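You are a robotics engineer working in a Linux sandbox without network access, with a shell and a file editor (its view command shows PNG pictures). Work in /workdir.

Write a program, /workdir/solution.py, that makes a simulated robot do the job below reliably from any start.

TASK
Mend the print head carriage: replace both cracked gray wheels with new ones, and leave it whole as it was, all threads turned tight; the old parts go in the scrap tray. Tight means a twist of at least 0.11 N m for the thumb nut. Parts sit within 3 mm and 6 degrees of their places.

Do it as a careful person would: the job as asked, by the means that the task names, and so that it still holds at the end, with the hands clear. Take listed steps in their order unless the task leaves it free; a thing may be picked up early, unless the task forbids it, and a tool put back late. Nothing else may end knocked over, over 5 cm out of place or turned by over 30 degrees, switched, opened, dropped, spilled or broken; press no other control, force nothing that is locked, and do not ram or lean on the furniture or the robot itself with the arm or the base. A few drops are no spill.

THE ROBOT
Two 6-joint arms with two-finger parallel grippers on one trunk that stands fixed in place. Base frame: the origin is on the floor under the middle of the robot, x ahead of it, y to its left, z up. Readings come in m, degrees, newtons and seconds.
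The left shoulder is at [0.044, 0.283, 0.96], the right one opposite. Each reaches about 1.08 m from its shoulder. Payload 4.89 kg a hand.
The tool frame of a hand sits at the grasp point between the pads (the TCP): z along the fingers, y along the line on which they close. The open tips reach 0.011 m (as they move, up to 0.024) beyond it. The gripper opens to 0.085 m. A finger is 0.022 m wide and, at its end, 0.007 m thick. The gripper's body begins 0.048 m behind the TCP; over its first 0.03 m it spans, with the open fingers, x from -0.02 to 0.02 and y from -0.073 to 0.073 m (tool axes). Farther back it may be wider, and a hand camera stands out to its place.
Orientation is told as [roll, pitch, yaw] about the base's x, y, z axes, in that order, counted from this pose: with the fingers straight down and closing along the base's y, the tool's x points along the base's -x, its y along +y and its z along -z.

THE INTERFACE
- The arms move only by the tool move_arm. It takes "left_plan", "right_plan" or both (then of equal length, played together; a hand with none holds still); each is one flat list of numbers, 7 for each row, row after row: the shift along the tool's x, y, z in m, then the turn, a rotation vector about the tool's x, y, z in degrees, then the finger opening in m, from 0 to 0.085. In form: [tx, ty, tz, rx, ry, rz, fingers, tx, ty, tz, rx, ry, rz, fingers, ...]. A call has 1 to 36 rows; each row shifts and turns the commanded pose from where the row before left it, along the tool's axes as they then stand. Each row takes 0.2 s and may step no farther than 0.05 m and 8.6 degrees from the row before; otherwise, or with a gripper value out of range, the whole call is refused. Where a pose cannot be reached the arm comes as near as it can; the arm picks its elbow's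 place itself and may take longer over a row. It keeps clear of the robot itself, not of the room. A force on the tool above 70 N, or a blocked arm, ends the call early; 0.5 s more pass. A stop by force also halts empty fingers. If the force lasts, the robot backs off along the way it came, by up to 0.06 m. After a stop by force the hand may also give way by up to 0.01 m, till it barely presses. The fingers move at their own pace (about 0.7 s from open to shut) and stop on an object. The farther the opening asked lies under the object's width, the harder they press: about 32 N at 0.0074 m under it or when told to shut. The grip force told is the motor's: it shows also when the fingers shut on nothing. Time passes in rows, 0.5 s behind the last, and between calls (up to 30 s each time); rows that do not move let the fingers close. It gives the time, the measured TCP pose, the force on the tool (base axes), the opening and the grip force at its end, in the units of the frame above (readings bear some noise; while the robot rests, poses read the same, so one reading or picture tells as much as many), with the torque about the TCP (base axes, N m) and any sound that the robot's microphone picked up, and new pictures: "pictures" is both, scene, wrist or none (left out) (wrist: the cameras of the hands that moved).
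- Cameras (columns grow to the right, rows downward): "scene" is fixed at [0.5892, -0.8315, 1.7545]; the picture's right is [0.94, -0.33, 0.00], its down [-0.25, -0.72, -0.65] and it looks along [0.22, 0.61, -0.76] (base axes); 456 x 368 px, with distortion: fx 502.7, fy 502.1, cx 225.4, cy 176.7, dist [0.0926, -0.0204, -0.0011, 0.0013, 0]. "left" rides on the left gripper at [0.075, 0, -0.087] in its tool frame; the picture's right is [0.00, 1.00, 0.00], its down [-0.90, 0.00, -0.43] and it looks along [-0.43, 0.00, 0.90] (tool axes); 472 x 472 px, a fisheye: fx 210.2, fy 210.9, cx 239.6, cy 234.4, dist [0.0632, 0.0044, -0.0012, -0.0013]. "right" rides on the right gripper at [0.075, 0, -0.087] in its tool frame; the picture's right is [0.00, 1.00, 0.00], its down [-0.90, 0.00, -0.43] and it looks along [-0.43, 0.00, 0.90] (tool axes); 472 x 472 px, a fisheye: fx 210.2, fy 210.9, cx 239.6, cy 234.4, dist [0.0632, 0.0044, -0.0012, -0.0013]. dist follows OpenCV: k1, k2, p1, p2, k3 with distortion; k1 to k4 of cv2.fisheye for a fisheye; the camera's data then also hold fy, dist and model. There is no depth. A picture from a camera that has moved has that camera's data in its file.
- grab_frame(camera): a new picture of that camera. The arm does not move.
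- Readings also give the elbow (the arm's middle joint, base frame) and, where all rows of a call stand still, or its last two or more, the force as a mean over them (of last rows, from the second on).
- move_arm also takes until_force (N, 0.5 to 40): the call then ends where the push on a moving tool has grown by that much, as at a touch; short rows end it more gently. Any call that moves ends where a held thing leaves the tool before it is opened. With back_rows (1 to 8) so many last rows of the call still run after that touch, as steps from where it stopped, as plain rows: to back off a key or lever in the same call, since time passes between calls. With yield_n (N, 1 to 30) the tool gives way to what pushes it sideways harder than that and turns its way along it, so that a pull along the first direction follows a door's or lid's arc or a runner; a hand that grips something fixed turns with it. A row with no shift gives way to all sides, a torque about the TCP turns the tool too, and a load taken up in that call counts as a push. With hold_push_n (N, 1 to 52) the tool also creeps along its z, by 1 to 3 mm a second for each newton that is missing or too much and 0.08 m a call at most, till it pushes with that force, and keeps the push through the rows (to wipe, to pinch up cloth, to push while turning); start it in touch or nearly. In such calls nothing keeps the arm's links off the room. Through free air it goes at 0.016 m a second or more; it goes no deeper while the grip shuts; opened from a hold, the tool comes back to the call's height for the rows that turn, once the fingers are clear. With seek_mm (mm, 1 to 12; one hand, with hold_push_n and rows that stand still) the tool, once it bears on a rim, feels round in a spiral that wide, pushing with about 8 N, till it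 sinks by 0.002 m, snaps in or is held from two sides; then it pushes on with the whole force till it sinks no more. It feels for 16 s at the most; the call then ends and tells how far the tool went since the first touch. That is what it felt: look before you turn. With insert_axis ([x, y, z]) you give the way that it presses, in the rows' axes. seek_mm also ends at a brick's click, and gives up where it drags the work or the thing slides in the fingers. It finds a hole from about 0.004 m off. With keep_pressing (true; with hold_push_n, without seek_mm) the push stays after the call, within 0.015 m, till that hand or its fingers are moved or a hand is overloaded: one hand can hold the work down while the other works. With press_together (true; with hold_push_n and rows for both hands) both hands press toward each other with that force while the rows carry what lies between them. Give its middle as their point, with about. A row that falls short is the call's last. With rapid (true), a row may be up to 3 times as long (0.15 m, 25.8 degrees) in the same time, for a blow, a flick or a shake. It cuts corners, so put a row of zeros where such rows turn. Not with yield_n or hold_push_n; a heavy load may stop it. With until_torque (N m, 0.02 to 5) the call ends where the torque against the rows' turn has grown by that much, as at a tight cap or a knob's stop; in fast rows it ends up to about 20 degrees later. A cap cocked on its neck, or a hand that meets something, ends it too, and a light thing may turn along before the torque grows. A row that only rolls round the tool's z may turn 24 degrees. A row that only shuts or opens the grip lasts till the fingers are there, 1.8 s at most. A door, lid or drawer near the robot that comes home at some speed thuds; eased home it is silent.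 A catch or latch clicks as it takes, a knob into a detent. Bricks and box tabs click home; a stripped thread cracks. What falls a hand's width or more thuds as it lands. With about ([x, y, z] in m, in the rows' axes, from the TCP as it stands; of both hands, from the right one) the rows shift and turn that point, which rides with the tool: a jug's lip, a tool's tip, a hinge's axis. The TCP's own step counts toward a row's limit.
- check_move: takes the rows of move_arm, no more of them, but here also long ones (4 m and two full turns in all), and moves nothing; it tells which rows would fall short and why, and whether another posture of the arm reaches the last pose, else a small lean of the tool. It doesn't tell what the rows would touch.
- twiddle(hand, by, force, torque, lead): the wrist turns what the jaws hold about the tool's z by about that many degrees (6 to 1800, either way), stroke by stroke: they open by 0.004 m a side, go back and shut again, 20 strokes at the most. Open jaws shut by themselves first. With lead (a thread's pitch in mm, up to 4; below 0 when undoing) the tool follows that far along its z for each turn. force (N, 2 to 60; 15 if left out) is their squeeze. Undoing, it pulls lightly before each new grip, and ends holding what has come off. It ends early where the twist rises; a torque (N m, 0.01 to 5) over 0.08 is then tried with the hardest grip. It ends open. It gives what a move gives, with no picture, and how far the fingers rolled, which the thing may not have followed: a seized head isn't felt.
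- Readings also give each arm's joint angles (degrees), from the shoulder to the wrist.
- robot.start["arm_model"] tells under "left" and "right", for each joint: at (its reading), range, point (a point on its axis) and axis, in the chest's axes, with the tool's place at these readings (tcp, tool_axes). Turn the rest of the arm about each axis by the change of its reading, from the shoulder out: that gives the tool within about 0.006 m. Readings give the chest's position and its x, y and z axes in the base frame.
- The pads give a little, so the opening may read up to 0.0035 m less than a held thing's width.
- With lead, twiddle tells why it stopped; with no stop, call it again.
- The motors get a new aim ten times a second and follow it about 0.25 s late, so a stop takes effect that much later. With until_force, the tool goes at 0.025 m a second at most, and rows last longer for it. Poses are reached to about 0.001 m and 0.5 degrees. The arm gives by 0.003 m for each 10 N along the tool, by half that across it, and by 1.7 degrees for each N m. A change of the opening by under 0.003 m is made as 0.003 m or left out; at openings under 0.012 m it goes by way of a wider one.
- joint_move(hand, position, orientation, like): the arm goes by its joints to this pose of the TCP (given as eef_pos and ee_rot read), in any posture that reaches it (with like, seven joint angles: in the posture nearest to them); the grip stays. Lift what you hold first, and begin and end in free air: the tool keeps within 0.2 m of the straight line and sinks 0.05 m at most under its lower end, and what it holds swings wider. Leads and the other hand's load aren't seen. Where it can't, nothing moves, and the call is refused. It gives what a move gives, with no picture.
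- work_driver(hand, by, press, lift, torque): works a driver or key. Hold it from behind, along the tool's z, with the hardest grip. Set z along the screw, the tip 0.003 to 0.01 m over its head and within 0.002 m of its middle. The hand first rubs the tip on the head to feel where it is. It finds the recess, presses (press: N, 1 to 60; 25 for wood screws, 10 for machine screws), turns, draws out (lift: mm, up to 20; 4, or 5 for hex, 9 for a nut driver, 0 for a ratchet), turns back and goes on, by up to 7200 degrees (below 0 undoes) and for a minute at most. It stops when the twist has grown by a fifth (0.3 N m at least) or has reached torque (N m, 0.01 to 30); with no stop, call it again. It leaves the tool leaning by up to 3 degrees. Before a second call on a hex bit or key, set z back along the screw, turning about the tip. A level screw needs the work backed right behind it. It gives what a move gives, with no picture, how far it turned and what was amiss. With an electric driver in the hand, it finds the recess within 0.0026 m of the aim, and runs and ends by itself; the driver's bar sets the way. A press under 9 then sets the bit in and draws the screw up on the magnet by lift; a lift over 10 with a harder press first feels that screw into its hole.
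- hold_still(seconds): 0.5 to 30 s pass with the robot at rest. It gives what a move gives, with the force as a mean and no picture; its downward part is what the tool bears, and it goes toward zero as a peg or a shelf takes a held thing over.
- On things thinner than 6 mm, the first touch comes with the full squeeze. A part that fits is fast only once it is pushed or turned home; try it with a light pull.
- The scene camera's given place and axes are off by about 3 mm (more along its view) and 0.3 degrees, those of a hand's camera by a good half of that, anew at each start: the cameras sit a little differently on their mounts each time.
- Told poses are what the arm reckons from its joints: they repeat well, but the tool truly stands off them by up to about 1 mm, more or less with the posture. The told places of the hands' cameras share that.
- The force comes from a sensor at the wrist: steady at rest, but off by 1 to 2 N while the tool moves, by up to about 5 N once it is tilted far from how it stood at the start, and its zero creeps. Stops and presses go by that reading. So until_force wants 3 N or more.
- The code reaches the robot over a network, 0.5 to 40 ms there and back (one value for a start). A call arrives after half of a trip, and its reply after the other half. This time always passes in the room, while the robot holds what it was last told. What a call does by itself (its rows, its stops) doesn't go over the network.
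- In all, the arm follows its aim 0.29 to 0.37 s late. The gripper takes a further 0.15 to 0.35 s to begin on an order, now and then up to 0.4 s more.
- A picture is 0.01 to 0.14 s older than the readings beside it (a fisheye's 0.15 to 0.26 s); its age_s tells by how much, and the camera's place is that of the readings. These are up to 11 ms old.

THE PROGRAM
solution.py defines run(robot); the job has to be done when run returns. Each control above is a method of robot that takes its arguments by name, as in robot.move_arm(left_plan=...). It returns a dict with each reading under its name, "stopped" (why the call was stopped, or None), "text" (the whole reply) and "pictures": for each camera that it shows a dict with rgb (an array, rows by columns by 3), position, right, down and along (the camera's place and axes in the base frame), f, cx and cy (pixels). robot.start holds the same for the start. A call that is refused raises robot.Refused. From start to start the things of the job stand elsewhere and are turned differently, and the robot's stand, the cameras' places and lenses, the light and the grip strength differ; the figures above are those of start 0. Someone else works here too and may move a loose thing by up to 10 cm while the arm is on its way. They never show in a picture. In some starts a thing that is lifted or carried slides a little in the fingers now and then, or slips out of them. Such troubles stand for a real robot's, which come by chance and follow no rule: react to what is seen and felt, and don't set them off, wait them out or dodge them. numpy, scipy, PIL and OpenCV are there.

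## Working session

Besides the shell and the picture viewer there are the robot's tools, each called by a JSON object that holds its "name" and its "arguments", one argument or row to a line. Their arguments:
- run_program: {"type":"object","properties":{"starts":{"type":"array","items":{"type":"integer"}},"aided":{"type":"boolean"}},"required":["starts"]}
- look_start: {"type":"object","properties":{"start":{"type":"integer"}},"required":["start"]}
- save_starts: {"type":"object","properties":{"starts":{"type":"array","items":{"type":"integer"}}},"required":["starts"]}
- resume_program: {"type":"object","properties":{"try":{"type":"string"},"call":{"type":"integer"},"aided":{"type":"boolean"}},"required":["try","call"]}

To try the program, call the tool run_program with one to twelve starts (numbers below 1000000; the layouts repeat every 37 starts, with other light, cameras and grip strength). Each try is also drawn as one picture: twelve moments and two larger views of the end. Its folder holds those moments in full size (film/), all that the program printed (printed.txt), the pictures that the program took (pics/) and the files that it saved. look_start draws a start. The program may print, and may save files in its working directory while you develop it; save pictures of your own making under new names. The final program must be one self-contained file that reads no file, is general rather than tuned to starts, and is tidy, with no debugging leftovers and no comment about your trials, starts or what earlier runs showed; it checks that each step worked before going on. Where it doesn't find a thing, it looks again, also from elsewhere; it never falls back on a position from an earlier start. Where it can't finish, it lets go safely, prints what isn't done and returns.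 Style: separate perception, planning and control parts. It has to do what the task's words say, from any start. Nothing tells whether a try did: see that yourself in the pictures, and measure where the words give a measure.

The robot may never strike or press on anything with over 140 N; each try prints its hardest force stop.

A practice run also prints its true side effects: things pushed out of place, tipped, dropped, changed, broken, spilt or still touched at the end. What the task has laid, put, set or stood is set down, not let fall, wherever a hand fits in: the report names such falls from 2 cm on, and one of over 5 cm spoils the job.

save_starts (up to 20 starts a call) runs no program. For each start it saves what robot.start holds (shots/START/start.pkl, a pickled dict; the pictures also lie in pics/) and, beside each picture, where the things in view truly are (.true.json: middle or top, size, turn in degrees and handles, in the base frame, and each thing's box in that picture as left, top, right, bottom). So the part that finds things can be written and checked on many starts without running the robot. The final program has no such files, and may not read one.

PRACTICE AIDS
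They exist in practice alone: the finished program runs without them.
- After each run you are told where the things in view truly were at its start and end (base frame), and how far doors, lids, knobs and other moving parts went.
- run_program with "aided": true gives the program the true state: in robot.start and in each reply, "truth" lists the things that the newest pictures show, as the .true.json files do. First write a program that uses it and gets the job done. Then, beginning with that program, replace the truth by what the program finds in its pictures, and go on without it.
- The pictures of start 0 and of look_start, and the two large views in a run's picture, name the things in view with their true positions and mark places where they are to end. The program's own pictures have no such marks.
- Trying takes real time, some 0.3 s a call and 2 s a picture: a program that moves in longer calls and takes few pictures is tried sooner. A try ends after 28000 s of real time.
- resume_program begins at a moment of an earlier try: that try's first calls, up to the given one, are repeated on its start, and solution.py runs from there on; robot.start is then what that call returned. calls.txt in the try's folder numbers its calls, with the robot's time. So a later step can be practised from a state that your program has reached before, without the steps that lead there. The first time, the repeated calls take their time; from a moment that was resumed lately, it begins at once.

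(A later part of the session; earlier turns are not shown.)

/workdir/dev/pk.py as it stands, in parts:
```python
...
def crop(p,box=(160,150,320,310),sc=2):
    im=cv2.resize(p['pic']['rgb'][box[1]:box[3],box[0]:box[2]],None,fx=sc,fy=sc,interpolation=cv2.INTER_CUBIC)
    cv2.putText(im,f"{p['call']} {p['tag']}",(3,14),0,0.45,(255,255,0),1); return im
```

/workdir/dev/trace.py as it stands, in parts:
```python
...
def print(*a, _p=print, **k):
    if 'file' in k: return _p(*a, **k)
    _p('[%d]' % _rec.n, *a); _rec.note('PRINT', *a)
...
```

```bash
cd /workdir; cat src/f_job.py
```

```text
# ======================================================================================
# Control: the steps of the job
# ======================================================================================

class Job:
    """The steps of the repair. Each raises Missed unless it has seen or felt that it worked."""

    def __init__(self, robot):
        self.arms = [Arm(robot, "left"), Arm(robot, "right")]
        self.arm, self.main, self.helper = self.arms[0], None, None
        self.nuts = [Part(NUT, station) for station in AT_STUDS]
        self.plate = Part(PLATE, AT_BLOCK)
        self.spacers, self.old_wheels, self.new_wheels = (
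            [Part(kind, station) for station in AT_STUDS[:2]] for kind in (SPACER, OLD_WHEEL, NEW_WHEEL))
        self.parts = self.nuts + [self.plate] + self.spacers + self.old_wheels + self.new_wheels
        self.carriage = self.home = self.tray = self.ground = None
        self.bias = np.zeros(2)  # from the carriage's base to where light and shadow show it
        self.offset = np.zeros(2)  # from where a stud is seen to where the hand feels it
        self.gain = 1.0  # how far the next touch corrects that offset
        self.contact = None  # the hand's last touch on a stud: station, place, directions felt
        self.bad_spots = []
        self.scrapped = 0
        self.attempt = 0

    def steps(self):
        yield "find the carriage, the tray and the new wheels", self.survey, ()
        yield "measure the carriage", self.measure, ()
        yield "bring the carriage within reach", self.bring_within_reach, ()
        yield "feel where the nuts are", self.gauge, ()
        for part in self.nuts + [self.plate] + self.spacers:
            yield f"take off a {part.kind.name}", self.remove, (part,)
        for part in self.old_wheels:
            yield "put a cracked wheel in the scrap tray", self.scrap, (part,)
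        for part in self.new_wheels + self.spacers + [self.plate]:
            yield f"put on a {part.kind.name}", self.fit, (part,)
        for part in self.nuts:
            yield "screw on a thumb nut", self.screw_on, (part,)
        for part in self.nuts:
            yield "keep the carriage within reach", self.bring_within_reach, ()
            yield "tighten a thumb nut", self.tighten, (part,)
        yield "set the carriage back in its place", self.put_back, ()

    def carry_out(self, step, arguments):
        for self.attempt in range(6):
            try:
                self.clear_hand()
                step(*arguments)
                return True
            except Missed as reason:
                print(f"Trying again: {reason}")
        return False

    def clear_hand(self):
        """After a miss: lay down what is held, let go of anything else and rise."""
        arm = self.arm
        if arm.load and arm.height < CARRY - 0.003 and outside_of(self.carriage, BASE_SIZE, arm.xy) == 0:
            self.draw_off()
        if arm.load:
            self.lay_aside(arm.load.part)
        if arm.height < CARRY - 0.003:
            arm.let_go()
            arm.rise()

    def withdraw(self):
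        try:
            self.clear_hand()
        except Missed:
            if self.arm.load:
                self.arm.touch(self.arm.load.hold)
            self.arm.let_go()
        self.arm.rest()

    def use(self, arm):
        if arm is not self.arm:
            self.arm.rest()
            self.arm = arm

    # ---- Finding things --------------------------------------------------------------

    def survey(self):
        views, side = [], (-1) ** self.attempt
        for arm, places in zip(self.arms[::-1], ([-0.25, -0.05], [0.55, 0.37, 0.17])):
            self.use(arm)
            views += [arm.look_at(np.array([0.78, y]), 0.2, side * arm.reach.sign) for y in places]
        self.carriage, self.tray = (
            max((find(view, view.place, 0.3) for view in views), key=lambda found: found[1])[0]
            for find in (find_carriage, find_tray))
        if self.carriage is None or self.tray is None:
            raise Missed("the carriage or the tray is not to be seen")
        self.ground = Ground(*table_top(views), self.carriage, self.tray)
        wheels = [pose for pose in find_new_wheels(views) if self.is_loose(pose)]
        if len(wheels) < 2:
            raise Missed("the new wheels are not to be seen")
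        for part, pose in zip(self.new_wheels, wheels):
            part.pose = pose
        studs = self.carriage.point(STUDS)
        self.main, self.helper = sorted(self.arms, key=lambda arm: arm.reach.radius(studs).max())

    def is_loose(self, pose):
        """Whether a part seen there lies on the table itself."""
        return (self.ground.bears(pose.xy) and outside_of(self.carriage, BASE_SIZE, pose.xy) > 0.003
                and outside_of(self.tray, TRAY_INSIDE, pose.xy) > 0.005)

    def taken(self, but=None):
        return [(part.pose.xy, part.kind.radius) for part in self.parts if part.pose and part is not but]

    def scene(self, but):
        return Scene(self.ground, self.carriage, self.tray, [part for part in self.parts if part is not but])

    def arm_for(self, xy):
        if self.main.reach.lean(xy) <= 24:
            return self.main
        return min(self.arms, key=lambda arm: arm.reach.radius(xy))

    def track(self, name, find, near):
        """Look for a thing where it is expected, then from higher up and along the table."""
        side = (1 if self.arm.yaw > self.arm.reach.heading(self.arm.xy) else -1) * (-1) ** self.attempt
        for _ in range(3):
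            pose = find(self.arm.look_at(near, 0.1, side), near)
            if pose and distance(pose.xy, near) < 0.03:
                return pose
            for aside in (0.0, -0.15, 0.15, -0.3, 0.3):
                if pose is None:
                    side = -side
                    place = np.array([near[0], np.clip(near[1] + aside, -0.45, 0.75)])
                    pose = find(self.arm.look_at(place, 0.18, side), place)
            if pose is None:
                break
            near = pose.xy
        raise Missed(f"the {name} is not to be seen")

    def locate(self, part, arm=None):
        """Find a part that stands on the table, near where it was."""
        def find(view, near):
            poses = [pose for pose in find_parts(view, part.kind, near, 0.2)
                     if self.is_loose(pose) and distance(pose.xy, part.pose.xy) < 0.13
                     and all(distance(pose.xy, xy) > radius + 0.004 for xy, radius in self.taken(part))]
            return min(poses, key=lambda pose: distance(pose.xy, near), default=None)

        self.use(arm or self.arm_for(part.pose.xy))
        part.pose = self.track(part.kind.name, find, part.pose.xy)
        return Lie.standing(part.kind, part.pose)

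    def inspect(self, part, near):
        """Look at a place from all sides. How the part lies there or thereabouts, or None."""
        for _ in range(3):
            self.use(self.arm_for(near))
            views = self.arm.look_round(near)
            pose, share = max((fit_base(view, self.seen_base()) for view in views), key=lambda fit: fit[1])
            if share > 0.45:
                self.carriage, self.contact = Pose(pose.xy - self.bias, pose.yaw), None
            lie = find_fallen(views, part.kind, self.scene(part), near)
            if lie is None or distance(lie.centre, near) < 0.03:
                return lie
            near = lie.centre[:2]
        return None

    def search(self, part):
        """Find a fallen part. None if it is back on its stud."""
        stud = self.carriage.point(part.station.spot)
        lie = self.inspect(part, part.pose.xy)
        if lie is None and distance(part.pose.xy, stud) < 0.02 and self.attempt % 2:
            return None  # there it would not stand out from the stack
        for y in sorted((-0.35, -0.1, 0.15, 0.4, 0.65), key=lambda y: abs(y - part.pose.xy[1])):
            if lie is None:
                place = np.array([0.82, y])
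                self.use(self.arm_for(place))
                views = [self.arm.look_at(place, 0.18, side) for side in (1, -1)]
                points = spot_fallen(views, part.kind, self.scene(part), place, 0.3)
                lie = next(filter(None, (self.inspect(part, point[:2]) for point in points)), None)
        if lie is None:
            raise Missed(f"the {part.kind.name} is not to be seen")
        part.pose = lie.pose
        return None if distance(lie.centre, stud) < 0.004 and lie.bottom < STUD_TOP - 0.003 else lie

    def locate_tray(self):
        self.tray = self.track("tray", lambda view, near: find_tray(view, near, 0.2)[0], self.tray.xy)

    def locate_carriage(self):
        last = self.carriage
        self.carriage = self.track(
            "carriage", lambda view, near: find_carriage(view, near, 0.2, last.yaw)[0], last.xy)
        self.contact = None

    def measure(self):
        """Walk the camera round the carriage: that fixes both its pose and the camera's mount."""
        self.use(self.main)
        self.locate_carriage()
        arm, views = self.arm, []
        for turn, height in ((0, 0.13), (135, CARRY), (45, CARRY), (-45, CARRY), (-135, CARRY)):
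            place = arm.reach.clamp(self.carriage.xy, height)
            arm.travel(place, arm.reach.heading(place) + turn + 10 * self.attempt - 10, height)
            views.append(arm.look())
        pose, mount, bias, share = calibrate(views, self.carriage)
        if share < 0.55:
            raise Missed("the views of the carriage do not agree")
        self.carriage, self.home, arm.mount, self.bias = pose, pose, mount, bias

    def gauge(self):
        """Set the arm's own reckoning right: a grip on each nut tells how far it is off sideways,
        and a tight nut's top is at a known height."""
        for nut in self.nuts:
            self.grip_on_stud(nut, higher=0.004)
            self.arm.let_go()
        top = self.touch_nut(self.nuts[2], 0)
        if abs(top - NUT_TIGHT) > 0.003:
            raise Missed("the thumb nut is not felt where it is seen")
        self.arm.level += top - NUT_TIGHT

    def seen_base(self):
        return Pose(self.carriage.xy + self.bias, self.carriage.yaw)

    def glance(self):
        """The carriage's pose as seen from here, and the share of its outline that agrees."""
        pose, share = fit_base(self.arm.look(), self.seen_base())
        return Pose(pose.xy - self.bias, pose.yaw), share

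    def stands_unmoved(self):
        pose, share = self.glance()
        return share > 0.25 and distance(pose.xy, self.carriage.xy) < 0.004

    def sight(self, station):
        """Hover over a station and measure the carriage afresh. Where the hand is to go for it."""
        arm = self.arm
        for _ in range(3):
            place = arm.reach.clamp(self.carriage.point(station.spot))
            arm.travel(place, arm.reach.yaw_like(place, self.carriage.yaw + station.camera + 180))
            pose, share = self.glance()
            if share > 0.45:
                self.carriage = pose
                self.learn_offset()
                xy = pose.point(station.spot) + self.offset
                if arm.reach.radius(xy) > arm.reach.limit() + 0.01:
                    raise Missed("the carriage stands too far out")
                return xy
            opening = arm.opening
            self.locate_carriage()
            arm.opening = opening
        raise Missed("the carriage cannot be measured")

    def learn_offset(self):
        """The light carriage gives way to the hand, so it now shows where the hand really was."""
        if self.contact:
            (station, xy, directions), self.contact = self.contact, None
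            for direction in map(toward, directions):
                miss = (xy - self.carriage.point(station.spot) - self.offset) @ direction
                if abs(miss) < 0.003:
                    self.offset = self.offset + self.gain * miss * direction
            self.gain = max(0.4, self.gain - 0.1)

    def grip_yaw(self, station):
        return self.arm.reach.yaw_like(self.carriage.point(station.spot),
                                       self.carriage.yaw + station.closing - 90, 180)

    # ---- Loose parts -----------------------------------------------------------------

    def leaning_yaw(self, xy, lean):
        """The camera goes on the side away from the card, or on top of a leaning hand."""
        reach = self.arm.reach
        side = 1 if self.arm.yaw > reach.heading(self.arm.xy) else -1
        return reach.heading(xy) + (165 * side if lean else 0)

    def carry(self, part, hold=None):
        """Note that the part is in the fingers."""
        turn = (part.pose or self.carriage).yaw - self.arm.yaw
        self.arm.load = Load(part, self.scene(part), part.kind.hold if hold is None else hold, turn)

    def seize(self, part, hold=None):
        """Shut the fingers on a part, whichever way it lies between them."""
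        self.arm.jaws(0.0)
        if self.arm.width < 0.008:
            raise Missed(f"the fingers missed the {part.kind.name}")
        self.carry(part, hold)

    def lower_onto(self, part, yaw, lean=0.0):
        """Bring open fingers down round a part on the table."""
        self.arm.ready(0.044)
        self.arm.travel(part.pose.xy - overshoot(lean) * toward(yaw), yaw, lean=lean)
        self.arm.descend(part.kind.hold + corner_drop(lean))

    def lift(self, part, lean):
        """Take a part off the table, only to carry it."""
        if lean == math.inf:
            raise Missed(f"the {part.kind.name} lies out of reach")
        self.lower_onto(part, self.leaning_yaw(part.pose.xy, lean), lean)
        self.seize(part)
        self.arm.rise()

    def pluck(self, part, lie):
        """Take a part from among other things, only to carry it."""
        arm, scene = self.arm, self.scene(part)
        grip = scene.grip_for(lie, arm.reach)
        if grip is None:
            raise Missed(f"the fingers cannot get at the {part.kind.name}")
        arm.ready(grip.opening)
        arm.travel(grip.xy, grip.yaw, lean=grip.lean)
        arm.poise(grip.xy, CARRY - 0.006, grip.yaw)
        blocked = arm.touch(grip.height, beyond=0.0)
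        corners = arm.height - corner_drop(grip.lean)
        if blocked and corners > lie.centre[2] - TABLE + 0.003:
            raise Missed(f"something is in the way of the {part.kind.name}")
        self.seize(part, corners - lie.bottom)
        arm.move(arm.xy + scene.way_out(lie, grip), arm.height + 0.002, pace=0.003)
        self.draw_off()

    def relay(self, part, lie, spot):
        """Move a part to a better spot. One that is on its side gets its top face toward the robot."""
        arm = self.arm
        lean = max(arm.reach.lean(part.pose.xy), arm.reach.lean(spot))
        if lean and self.scene(part).is_roomy(lie):
            self.lift(part, lean)
        else:
            self.pluck(part, lie)
        turn = arm.reach.heading(spot) + 180 - bearing(lie.axes[:, 2]) if lie.on_side else 0
        self.set_down(part, spot, yaw=None if lean else arm.reach.yaw_like(spot, arm.yaw + turn, lie.period))

    def tip_over(self, part, lie):
        """Take a part with the hand leaning one way and set it down with the hand leaning the other
        way. The side that faced the robot ends on top."""
        arm, lean = self.arm, 35
        yaw, height = arm.reach.heading(part.pose.xy), corner_drop(lean) + 0.001
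        below = height - (lie.centre[2] - TABLE)
        past = (0.0025 + below * math.cos(math.radians(lean))) / math.sin(math.radians(lean))
        arm.ready(part.kind.width + 0.014)
        arm.travel(part.pose.xy + max(0.0, past) * toward(yaw), yaw, lean=-lean)
        arm.descend(height)
        self.seize(part)
        self.set_down(part, part.pose.xy, lean=45)

    def make_ready(self, part):
        """See to it that a loose part stands upright, with room round it, near the main arm."""
        part.fallen |= self.attempt > 1
        for _ in range(8):
            lie = self.search(part) if part.fallen else self.locate(part)
            if lie is None:
                part.pose, part.fallen, part.top = None, False, NUT_FREE
                return
            xy, roomy = part.pose.xy, self.scene(part).is_roomy(lie)
            if lie.tilt < 30 and roomy and not self.main.reach.lean(xy):
                part.fallen = False
                return
            if part.kind is PLATE and not lie.face_up:
                raise Missed("the front plate has tipped over")
            arm = self.arm if roomy else min(self.arm, *self.arms, key=lambda arm: arm.reach.lean(xy))
            self.use(arm)
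            spot = self.spot_for(part, arm is self.helper, not lie.face_up)
            askew = wrap(bearing(-lie.axes[:, 2]) - arm.reach.heading(xy), lie.period) if lie.on_side else 0
            if not lie.face_up and arm is self.main and distance(xy, spot) < 0.02 and abs(askew) < 25:
                self.tip_over(part, lie)
            else:
                self.relay(part, lie, spot)
        raise Missed(f"the {part.kind.name} does not come to stand upright")

    def pick_up(self, part):
        """Take a part off the table with two grips at right angles, which centre it in the hand."""
        self.use(self.main)
        arm, kind, xy = self.arm, part.kind, part.pose.xy
        middle = arm.reach.heading(xy)
        if kind is PLATE:
            last = arm.reach.yaw_like(xy, part.pose.yaw + self.grip_yaw(AT_BLOCK) - self.carriage.yaw)
        else:
            last = middle + 45
        turn = math.copysign(90, last - middle)
        self.lower_onto(part, last - turn)
        opening = arm.opening
        if not arm.grip(0.024 if kind is PLATE else kind.width):
            raise Missed(f"the fingers missed the {kind.name}")
        arm.jaws(opening)
        arm.play(arm.rolls(-turn) + arm.still())
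        if not arm.grip(kind.width):
            raise Missed(f"the fingers missed the {kind.name}")
        self.carry(part)
        arm.rise()

    def spot_for(self, part, hand_over=False, to_tip=False):
        """A free place for a part. The best one that both arms get to is kept for handing over."""
        def best(*needs):
            return self.ground.free_spot(part, self.main.reach, self.carriage, self.tray, taken, *needs)

        taken = self.taken(part) + [(xy, 0.0) for xy in self.bad_spots]
        spot = best(self.helper.reach)
        if not hand_over:
            taken += [] if spot is None or to_tip else [(spot, 0.012)]
            spot = best(None, to_tip)
        if spot is None:
            raise Missed(f"there is no room for the {part.kind.name}")
        return spot

    def set_down(self, part, xy, floor=0.0, yaw=None, lean=0.0):
        """Let go of the held part once it is felt to stand on the floor expected there."""
        arm, load = self.arm, self.arm.load
        lean = max(lean, arm.lean, arm.reach.lean(xy))
        if lean == math.inf:
            raise Missed(f"the place for the {part.kind.name} is out of reach")
        arm.travel(xy, self.leaning_yaw(xy, lean) if yaw is None else yaw, lean=lean)
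        self.bad_spots.append(xy)
        height = floor + load.hold + corner_drop(lean)
        arm.descend(height + 0.012)
        felt = arm.touch(height, 0.004 + load.hold)
        if felt is None or felt > height + 0.009:
            raise Missed(f"the {part.kind.name} does not stand there")
        self.bad_spots.pop()
        part.pose = Pose(arm.xy, arm.yaw + load.turn)
        arm.let_go()
        arm.rise()

    def lay_aside(self, part, hand_over=False):
        self.set_down(part, self.spot_for(part, hand_over or self.arm is self.helper))

    # ---- Parts on the studs ----------------------------------------------------------

    def grip_on_stud(self, part, turn=0.0, higher=0.0):
        arm, kind = self.arm, part.kind
        arm.ready(kind.width + 0.008)
        xy = self.sight(part.station)
        arm.poise(xy, 0.066, self.grip_yaw(part.station) + turn)
        arm.descend(part.seat + kind.hold + higher)
        if not arm.grip(kind.width):
            part.lose(xy)
            raise Missed(f"the {kind.name} is not on its stud")
        self.contact = part.station, arm.xy, [arm.yaw + 90]

    def draw_off(self):
        """Lift the held part clear of the studs. If the carriage comes too, set it down again."""
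        arm, part = self.arm, self.arm.load.part
        height, unloaded = arm.height, arm.weight()
        arm.move(arm.xy, CARRY, pace=0.004, still=0)
        if arm.weight() - unloaded > 1.2 and not self.stands_unmoved():
            arm.move(arm.xy, height, pace=0.003)
            part.pose = None
            arm.let_go()
            raise Missed(f"the {part.kind.name} takes the carriage with it")

    def take(self, part):
        """Get a part into the main hand, wherever it is."""
        if part.pose:
            self.make_ready(part)
        if part.pose:
            self.pick_up(part)
            return
        self.use(self.main)
        if part.kind is NUT:
            self.unscrew(part)
        self.grip_on_stud(part)
        self.carry(part)
        self.draw_off()

    def remove(self, part):
        if part.pose:
            self.make_ready(part)
        if part.pose is None:
            self.take(part)
            self.lay_aside(part)

    def scrap(self, part):
        def is_in_tray():
            self.locate_tray()
            return count_scrapped(self.arm.look(), self.tray) > self.scrapped

        self.use(self.main)
        if part.fallen and self.attempt < 3 or not is_in_tray():
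            self.bring_to_tray(part)
            if not is_in_tray():
                part.fallen = True
                raise Missed("the cracked wheel is not in the tray")
        self.scrapped += 1

    def bring_to_tray(self, part):
        self.take(part)
        far_side = self.tray.xy + [0.015, 0]
        if self.main.reach.lean(far_side) > max(18, self.helper.reach.lean(far_side)):
            self.lay_aside(part, hand_over=True)
            self.locate(part, self.helper)
            self.lift(part, self.helper.reach.lean(part.pose.xy))
        self.locate_tray()
        outward = toward(self.arm.reach.heading(self.tray.xy))
        self.set_down(part, self.tray.xy + (0.016, -0.012)[self.scrapped] * outward, TRAY_FLOOR)

    def fit(self, part):
        self.take(part)
        arm, kind = self.arm, part.kind
        xy = self.sight(part.station)
        seated = kind.seat + kind.hold
        arm.poise(xy, STUD_TOP + 0.005 + kind.hold, self.grip_yaw(part.station))
        felt = arm.touch(seated)
        if felt is not None and felt > seated + 0.004:
            arm.seek()
            felt = arm.touch(seated)
        if felt is None and self.stands_unmoved():  # the part has slid up in the fingers
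            felt = seated
        if felt is None or felt > seated + 0.004 or distance(arm.xy, xy) > 0.004:
            raise Missed(f"the {kind.name} does not go down on its stud")
        self.contact = part.station, arm.xy, [0, 90]
        part.pose, part.top = None, NUT_FREE
        arm.let_go()
        arm.rise()

    # ---- The nuts --------------------------------------------------------------------

    def touch_nut(self, nut, sense):
        """Set the finger tips on a nut's top, either side of the stud, with the wrist wound up for
        a stroke clockwise (sense 1) or back (-1). The height of that top."""
        arm = self.arm
        arm.ready(0.010)
        xy = self.sight(nut.station)
        arm.poise(xy, NUT_FREE + 0.004, arm.reach.heading(xy) + STROKE / 2 * sense)
        top = arm.touch(NUT_TIGHT)
        if top is None:
            nut.lose(xy)
            raise Missed("the thumb nut is not on its stud")
        return top

    def spin(self, nut, sense):
        """Run a slack nut along its thread with a light push, till it is down or rises no more."""
        arm, push = self.arm, 0.002 + 0.0005 * min(self.attempt, 2)
        tops = [self.touch_nut(nut, sense)]
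        arm.move(arm.xy, tops[0] + 0.003)
        while True:
            down = arm.height - tops[-1] + push + (0.0004 if sense > 0 else -0.0002)
            arm.play([arm.row(down)] + arm.rolls(STROKE * sense) + arm.still())
            nut.top = arm.height
            tops.append(nut.top)
            if sense > 0:
                done = nut.top < NUT_TIGHT + 0.0003
            else:
                done = tops[-2] > NUT_FREE - 0.0005 and nut.top - tops[-2] < 0.0003
            if done or len(tops) > 4 and sense * (tops[-5] - nut.top) < 0.001:
                break
            arm.play([arm.row(-push - 0.003), arm.row()] + arm.rolls(-STROKE * sense) + arm.still())
        arm.play([arm.row(-push - 0.008)])

    def loosen(self, nut):
        """Turn a tight nut back by its top, with a push hard enough to hold the carriage still on the
        table. True if it then feels loose."""
        arm, push = self.arm, 40 + 4 * min(self.attempt, 3)
        top = self.touch_nut(nut, -1)
        xy, zero, loose = arm.xy, arm.twist(5), False
        arm.play(arm.still(8), hold_push_n=push)
        for k in range(8):
            stopped = arm.play(arm.rolls(-12) + arm.still(1), hold_push_n=push)
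            if stopped or distance(arm.xy, xy) > 0.004 or arm.height < top - 0.0012:
                break  # the finger tips are wandering off the nut
            loose = k >= 3 and zero - arm.twist(2) < LOOSE
            if loose:
                break
        arm.play([arm.row(-0.0002 * push - 0.003)] * 2)
        return loose

    def wrench(self, nut):
        """One short stroke on a nut's rim. The push that holds the carriage grows with the twist.
        True if the nut then feels tight."""
        arm, push = self.arm, (14, 17, 12)[self.attempt % 3]
        self.grip_on_stud(nut, ARC / 2, 0.004)
        zero, felt = arm.twist(6), 0.0
        arm.play(arm.still(6), hold_push_n=push)
        for _ in range(ARC // 4):
            stopped = arm.play(arm.rolls(4) + arm.still(1), hold_push_n=push)
            if stopped or arm.height < nut.seat + 0.0015:
                break  # the fingers have slid down the rim, and would rub on the plate
            felt = arm.twist(3) - zero
            if felt > TIGHT:
                break
            push += 1 if felt > 0.11 else 0
        self.contact = nut.station, arm.xy, [arm.yaw + 90]
        arm.let_go()
        arm.rise()
        return felt > TIGHT

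    def unscrew(self, nut):
        if self.attempt % 3 == 2:  # a nut that has only just caught its thread does not turn back
            self.spin(nut, 1)
        if nut.top < NUT_TIGHT + 0.001 and not any(self.loosen(nut) for _ in range(2)):
            raise Missed("the thumb nut does not come loose")
        self.spin(nut, -1)
        if nut.top < NUT_FREE - 0.001:
            raise Missed("the thumb nut does not come up")

    def screw_on(self, nut):
        if nut.pose or self.attempt == 3:
            self.fit(nut)
        self.spin(nut, 1)
        if nut.top > NUT_TIGHT + 0.001:
            raise Missed("the thumb nut does not run down")

    def tighten(self, nut):
        if not any(self.wrench(nut) for _ in range(6)):
            raise Missed("the thumb nut does not get tight")

    # ---- The carriage as a whole -----------------------------------------------------

    def slide(self, goal):
        """Slide the whole carriage over the table by one of its tight nuts."""
        arm = self.arm
        nut = min(self.nuts, key=lambda n: max(arm.reach.radius(pose.point(n.station.spot))
                                               for pose in (self.carriage, goal)))
        self.grip_on_stud(nut)
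        turn = float(np.clip(wrap(goal.yaw - self.carriage.yaw), -60, 60))
        yaw, target = self.carriage.yaw + turn, goal.point(nut.station.spot)
        pace = min(0.004, (distance(arm.xy, target + self.offset) + 1e-4) / (abs(turn) / 3 + 1))
        arm.move(target + self.offset, arm.height + 0.0003, arm.yaw + turn, pace=pace)
        arm.let_go()
        self.carriage, self.contact = Pose(target - turned(yaw) @ nut.station.spot, yaw), None
        self.sight(nut.station)
        if wrap(yaw - self.carriage.yaw) > 3:  # the nut has turned instead of the carriage
            self.tighten(nut)

    def bring_within_reach(self):
        for _ in range(3):
            goal = self.ground.working_pose(self.arm.reach, self.carriage, self.tray, self.taken())
            if goal is None:
                return
            self.slide(goal)
        raise Missed("the carriage does not come within reach")

    def put_back(self):
        self.sight(min(AT_STUDS, key=lambda at: self.arm.reach.radius(self.carriage.point(at.spot))))
        for _ in range(3):
            if (distance(self.carriage.xy, self.home.xy) < 0.0025
                    and abs(wrap(self.carriage.yaw - self.home.yaw)) < 3):
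                return
            self.slide(self.home)
        raise Missed("the carriage is not in its place")


def run(robot):
    job = Job(robot)
    steps = list(job.steps())
    try:
        while steps and job.carry_out(*steps[0][1:]):
            steps.pop(0)
    except robot.Refused as refusal:
        print(f"The robot refused a move: {refusal}")
    try:
        job.withdraw()
    except (Missed, robot.Refused) as reason:
        print(f"The hand is not clear: {reason}")
    print("Not done: " + "; ".join(step[0] for step in steps) if steps else "The carriage is mended.")
```

```bash
cd /workdir; head -5 runs/032_start86/calls.txt | cut -c1-300; wc -l runs/032_start86/calls.txt; tail -330 runs/032_start86/calls.txt | cut -c1-170 | awk 'NR%1==0' | head -120
```

```text
1 1.6 s move_arm
2 5.1 s move_arm
3 5.1 s grab_frame
4 7.3 s move_arm
5 7.3 s grab_frame
1040 runs/032_start86/calls.txt
711 1191.6 s move_arm
712 1193.8 s move_arm
713 1194.8 s move_arm
714 1195.6 s move_arm
715 1197.0 s move_arm
716 1197.1 s grab_frame
717 1198.3 s move_arm
718 1199.3 s move_arm
719 1200.3 s move_arm
720 1201.3 s move_arm
721 1202.3 s move_arm
722 1203.3 s move_arm
723 1204.5 s move_arm
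724 1205.8 s move_arm
725 1207.6 s move_arm
726 1208.6 s move_arm
727 1209.6 s move_arm
728 1210.6 s move_arm
729 1211.6 s move_arm
730 1212.6 s move_arm
731 1213.6 s move_arm
732 1214.6 s move_arm
733 1215.6 s move_arm
734 1216.6 s move_arm
735 1217.7 s move_arm
736 1218.7 s move_arm
737 1219.7 s move_arm
738 1221.1 s move_arm
739 1222.1 s move_arm
740 1222.9 s move_arm
741 1224.3 s move_arm
742 1224.3 s grab_frame
743 1225.6 s move_arm
744 1226.6 s move_arm
745 1227.6 s move_arm
746 1228.6 s move_arm
747 1229.6 s move_arm
748 1230.6 s move_arm
749 1231.6 s move_arm
750 1232.6 s move_arm
751 1233.6 s move_arm
752 1234.8 s move_arm
753 1236.1 s move_arm
754 1237.9 s move_arm
755 1238.9 s move_arm
756 1239.9 s move_arm
757 1240.9 s move_arm
758 1242.0 s move_arm
759 1243.0 s move_arm
760 1244.0 s move_arm
761 1245.0 s move_arm
762 1246.0 s move_arm
763 1247.1 s move_arm
764 1248.1 s move_arm
765 1249.1 s move_arm
766 1250.1 s move_arm
767 1251.7 s move_arm
768 1252.7 s move_arm
769 1253.5 s move_arm
770 1255.0 s move_arm
771 1255.0 s grab_frame
772 1256.2 s move_arm
773 1257.2 s move_arm
774 1258.2 s move_arm
775 1259.2 s move_arm
776 1260.2 s move_arm
777 1261.2 s move_arm
778 1262.2 s move_arm
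779 1263.2 s move_arm
780 1264.2 s move_arm
781 1265.5 s move_arm
782 1266.7 s move_arm
783 1268.5 s move_arm
784 1269.5 s move_arm
785 1270.5 s move_arm
786 1271.5 s move_arm
787 1272.5 s move_arm
788 1273.5 s move_arm
789 1274.5 s move_arm
790 1275.5 s move_arm
791 1276.6 s move_arm
792 1277.6 s move_arm
793 1278.6 s move_arm
794 1279.6 s move_arm
795 1280.6 s move_arm
796 1282.2 s move_arm
797 1283.2 s move_arm
798 1284.0 s move_arm
799 1285.5 s move_arm
800 1285.5 s grab_frame
801 1286.7 s move_arm
802 1287.7 s move_arm
803 1288.7 s move_arm
804 1289.7 s move_arm
805 1290.7 s move_arm
806 1291.8 s move_arm
807 1292.8 s move_arm
808 1293.8 s move_arm
809 1294.8 s move_arm
810 1296.0 s move_arm
811 1297.2 s move_arm
812 1299.0 s move_arm
813 1300.0 s move_arm
814 1301.0 s move_arm
815 1302.0 s move_arm
816 1303.0 s move_arm
817 1304.1 s move_arm
818 1305.1 s move_arm
819 1306.1 s move_arm
820 1307.1 s move_arm
821 1308.1 s move_arm
822 1309.1 s move_arm
823 1310.1 s move_arm
824 1311.1 s move_arm
825 1312.8 s move_arm
826 1313.8 s move_arm
827 1314.6 s move_arm
828 1316.6 s move_arm
829 1316.6 s grab_frame
830 1317.8 s move_arm
```

```bash
cd /workdir; python - <<'E'
from PIL import Image
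import glob
fs=sorted(glob.glob('runs/032_start88/pics/*_left.png'))[-20:-8]
print(fs)
W=Image.new('RGB',(4*400,3*400))
for i,f in enumerate(fs):
    im=Image.open(f).crop((116,90,366,340)).resize((400,400),Image.LANCZOS)
    W.paste(im,((i%4)*400,(i//4)*400))
W.save('pics/chk88.png')
E
```

```text
['runs/032_start88/pics/528_left.png', 'runs/032_start88/pics/538_left.png', 'runs/032_start88/pics/549_left.png', 'runs/032_start88/pics/561_left.png', 'runs/032_start88/pics/575_left.png', 'runs/032_start88/pics/585_left.png', 'runs/032_start88/pics/599_left.png', 'runs/032_start88/pics/633_left.png', 'runs/032_start88/pics/642_left.png', 'runs/032_start88/pics/650_left.png', 'runs/032_start88/pics/678_left.png', 'runs/032_start88/pics/687_left.png']
```

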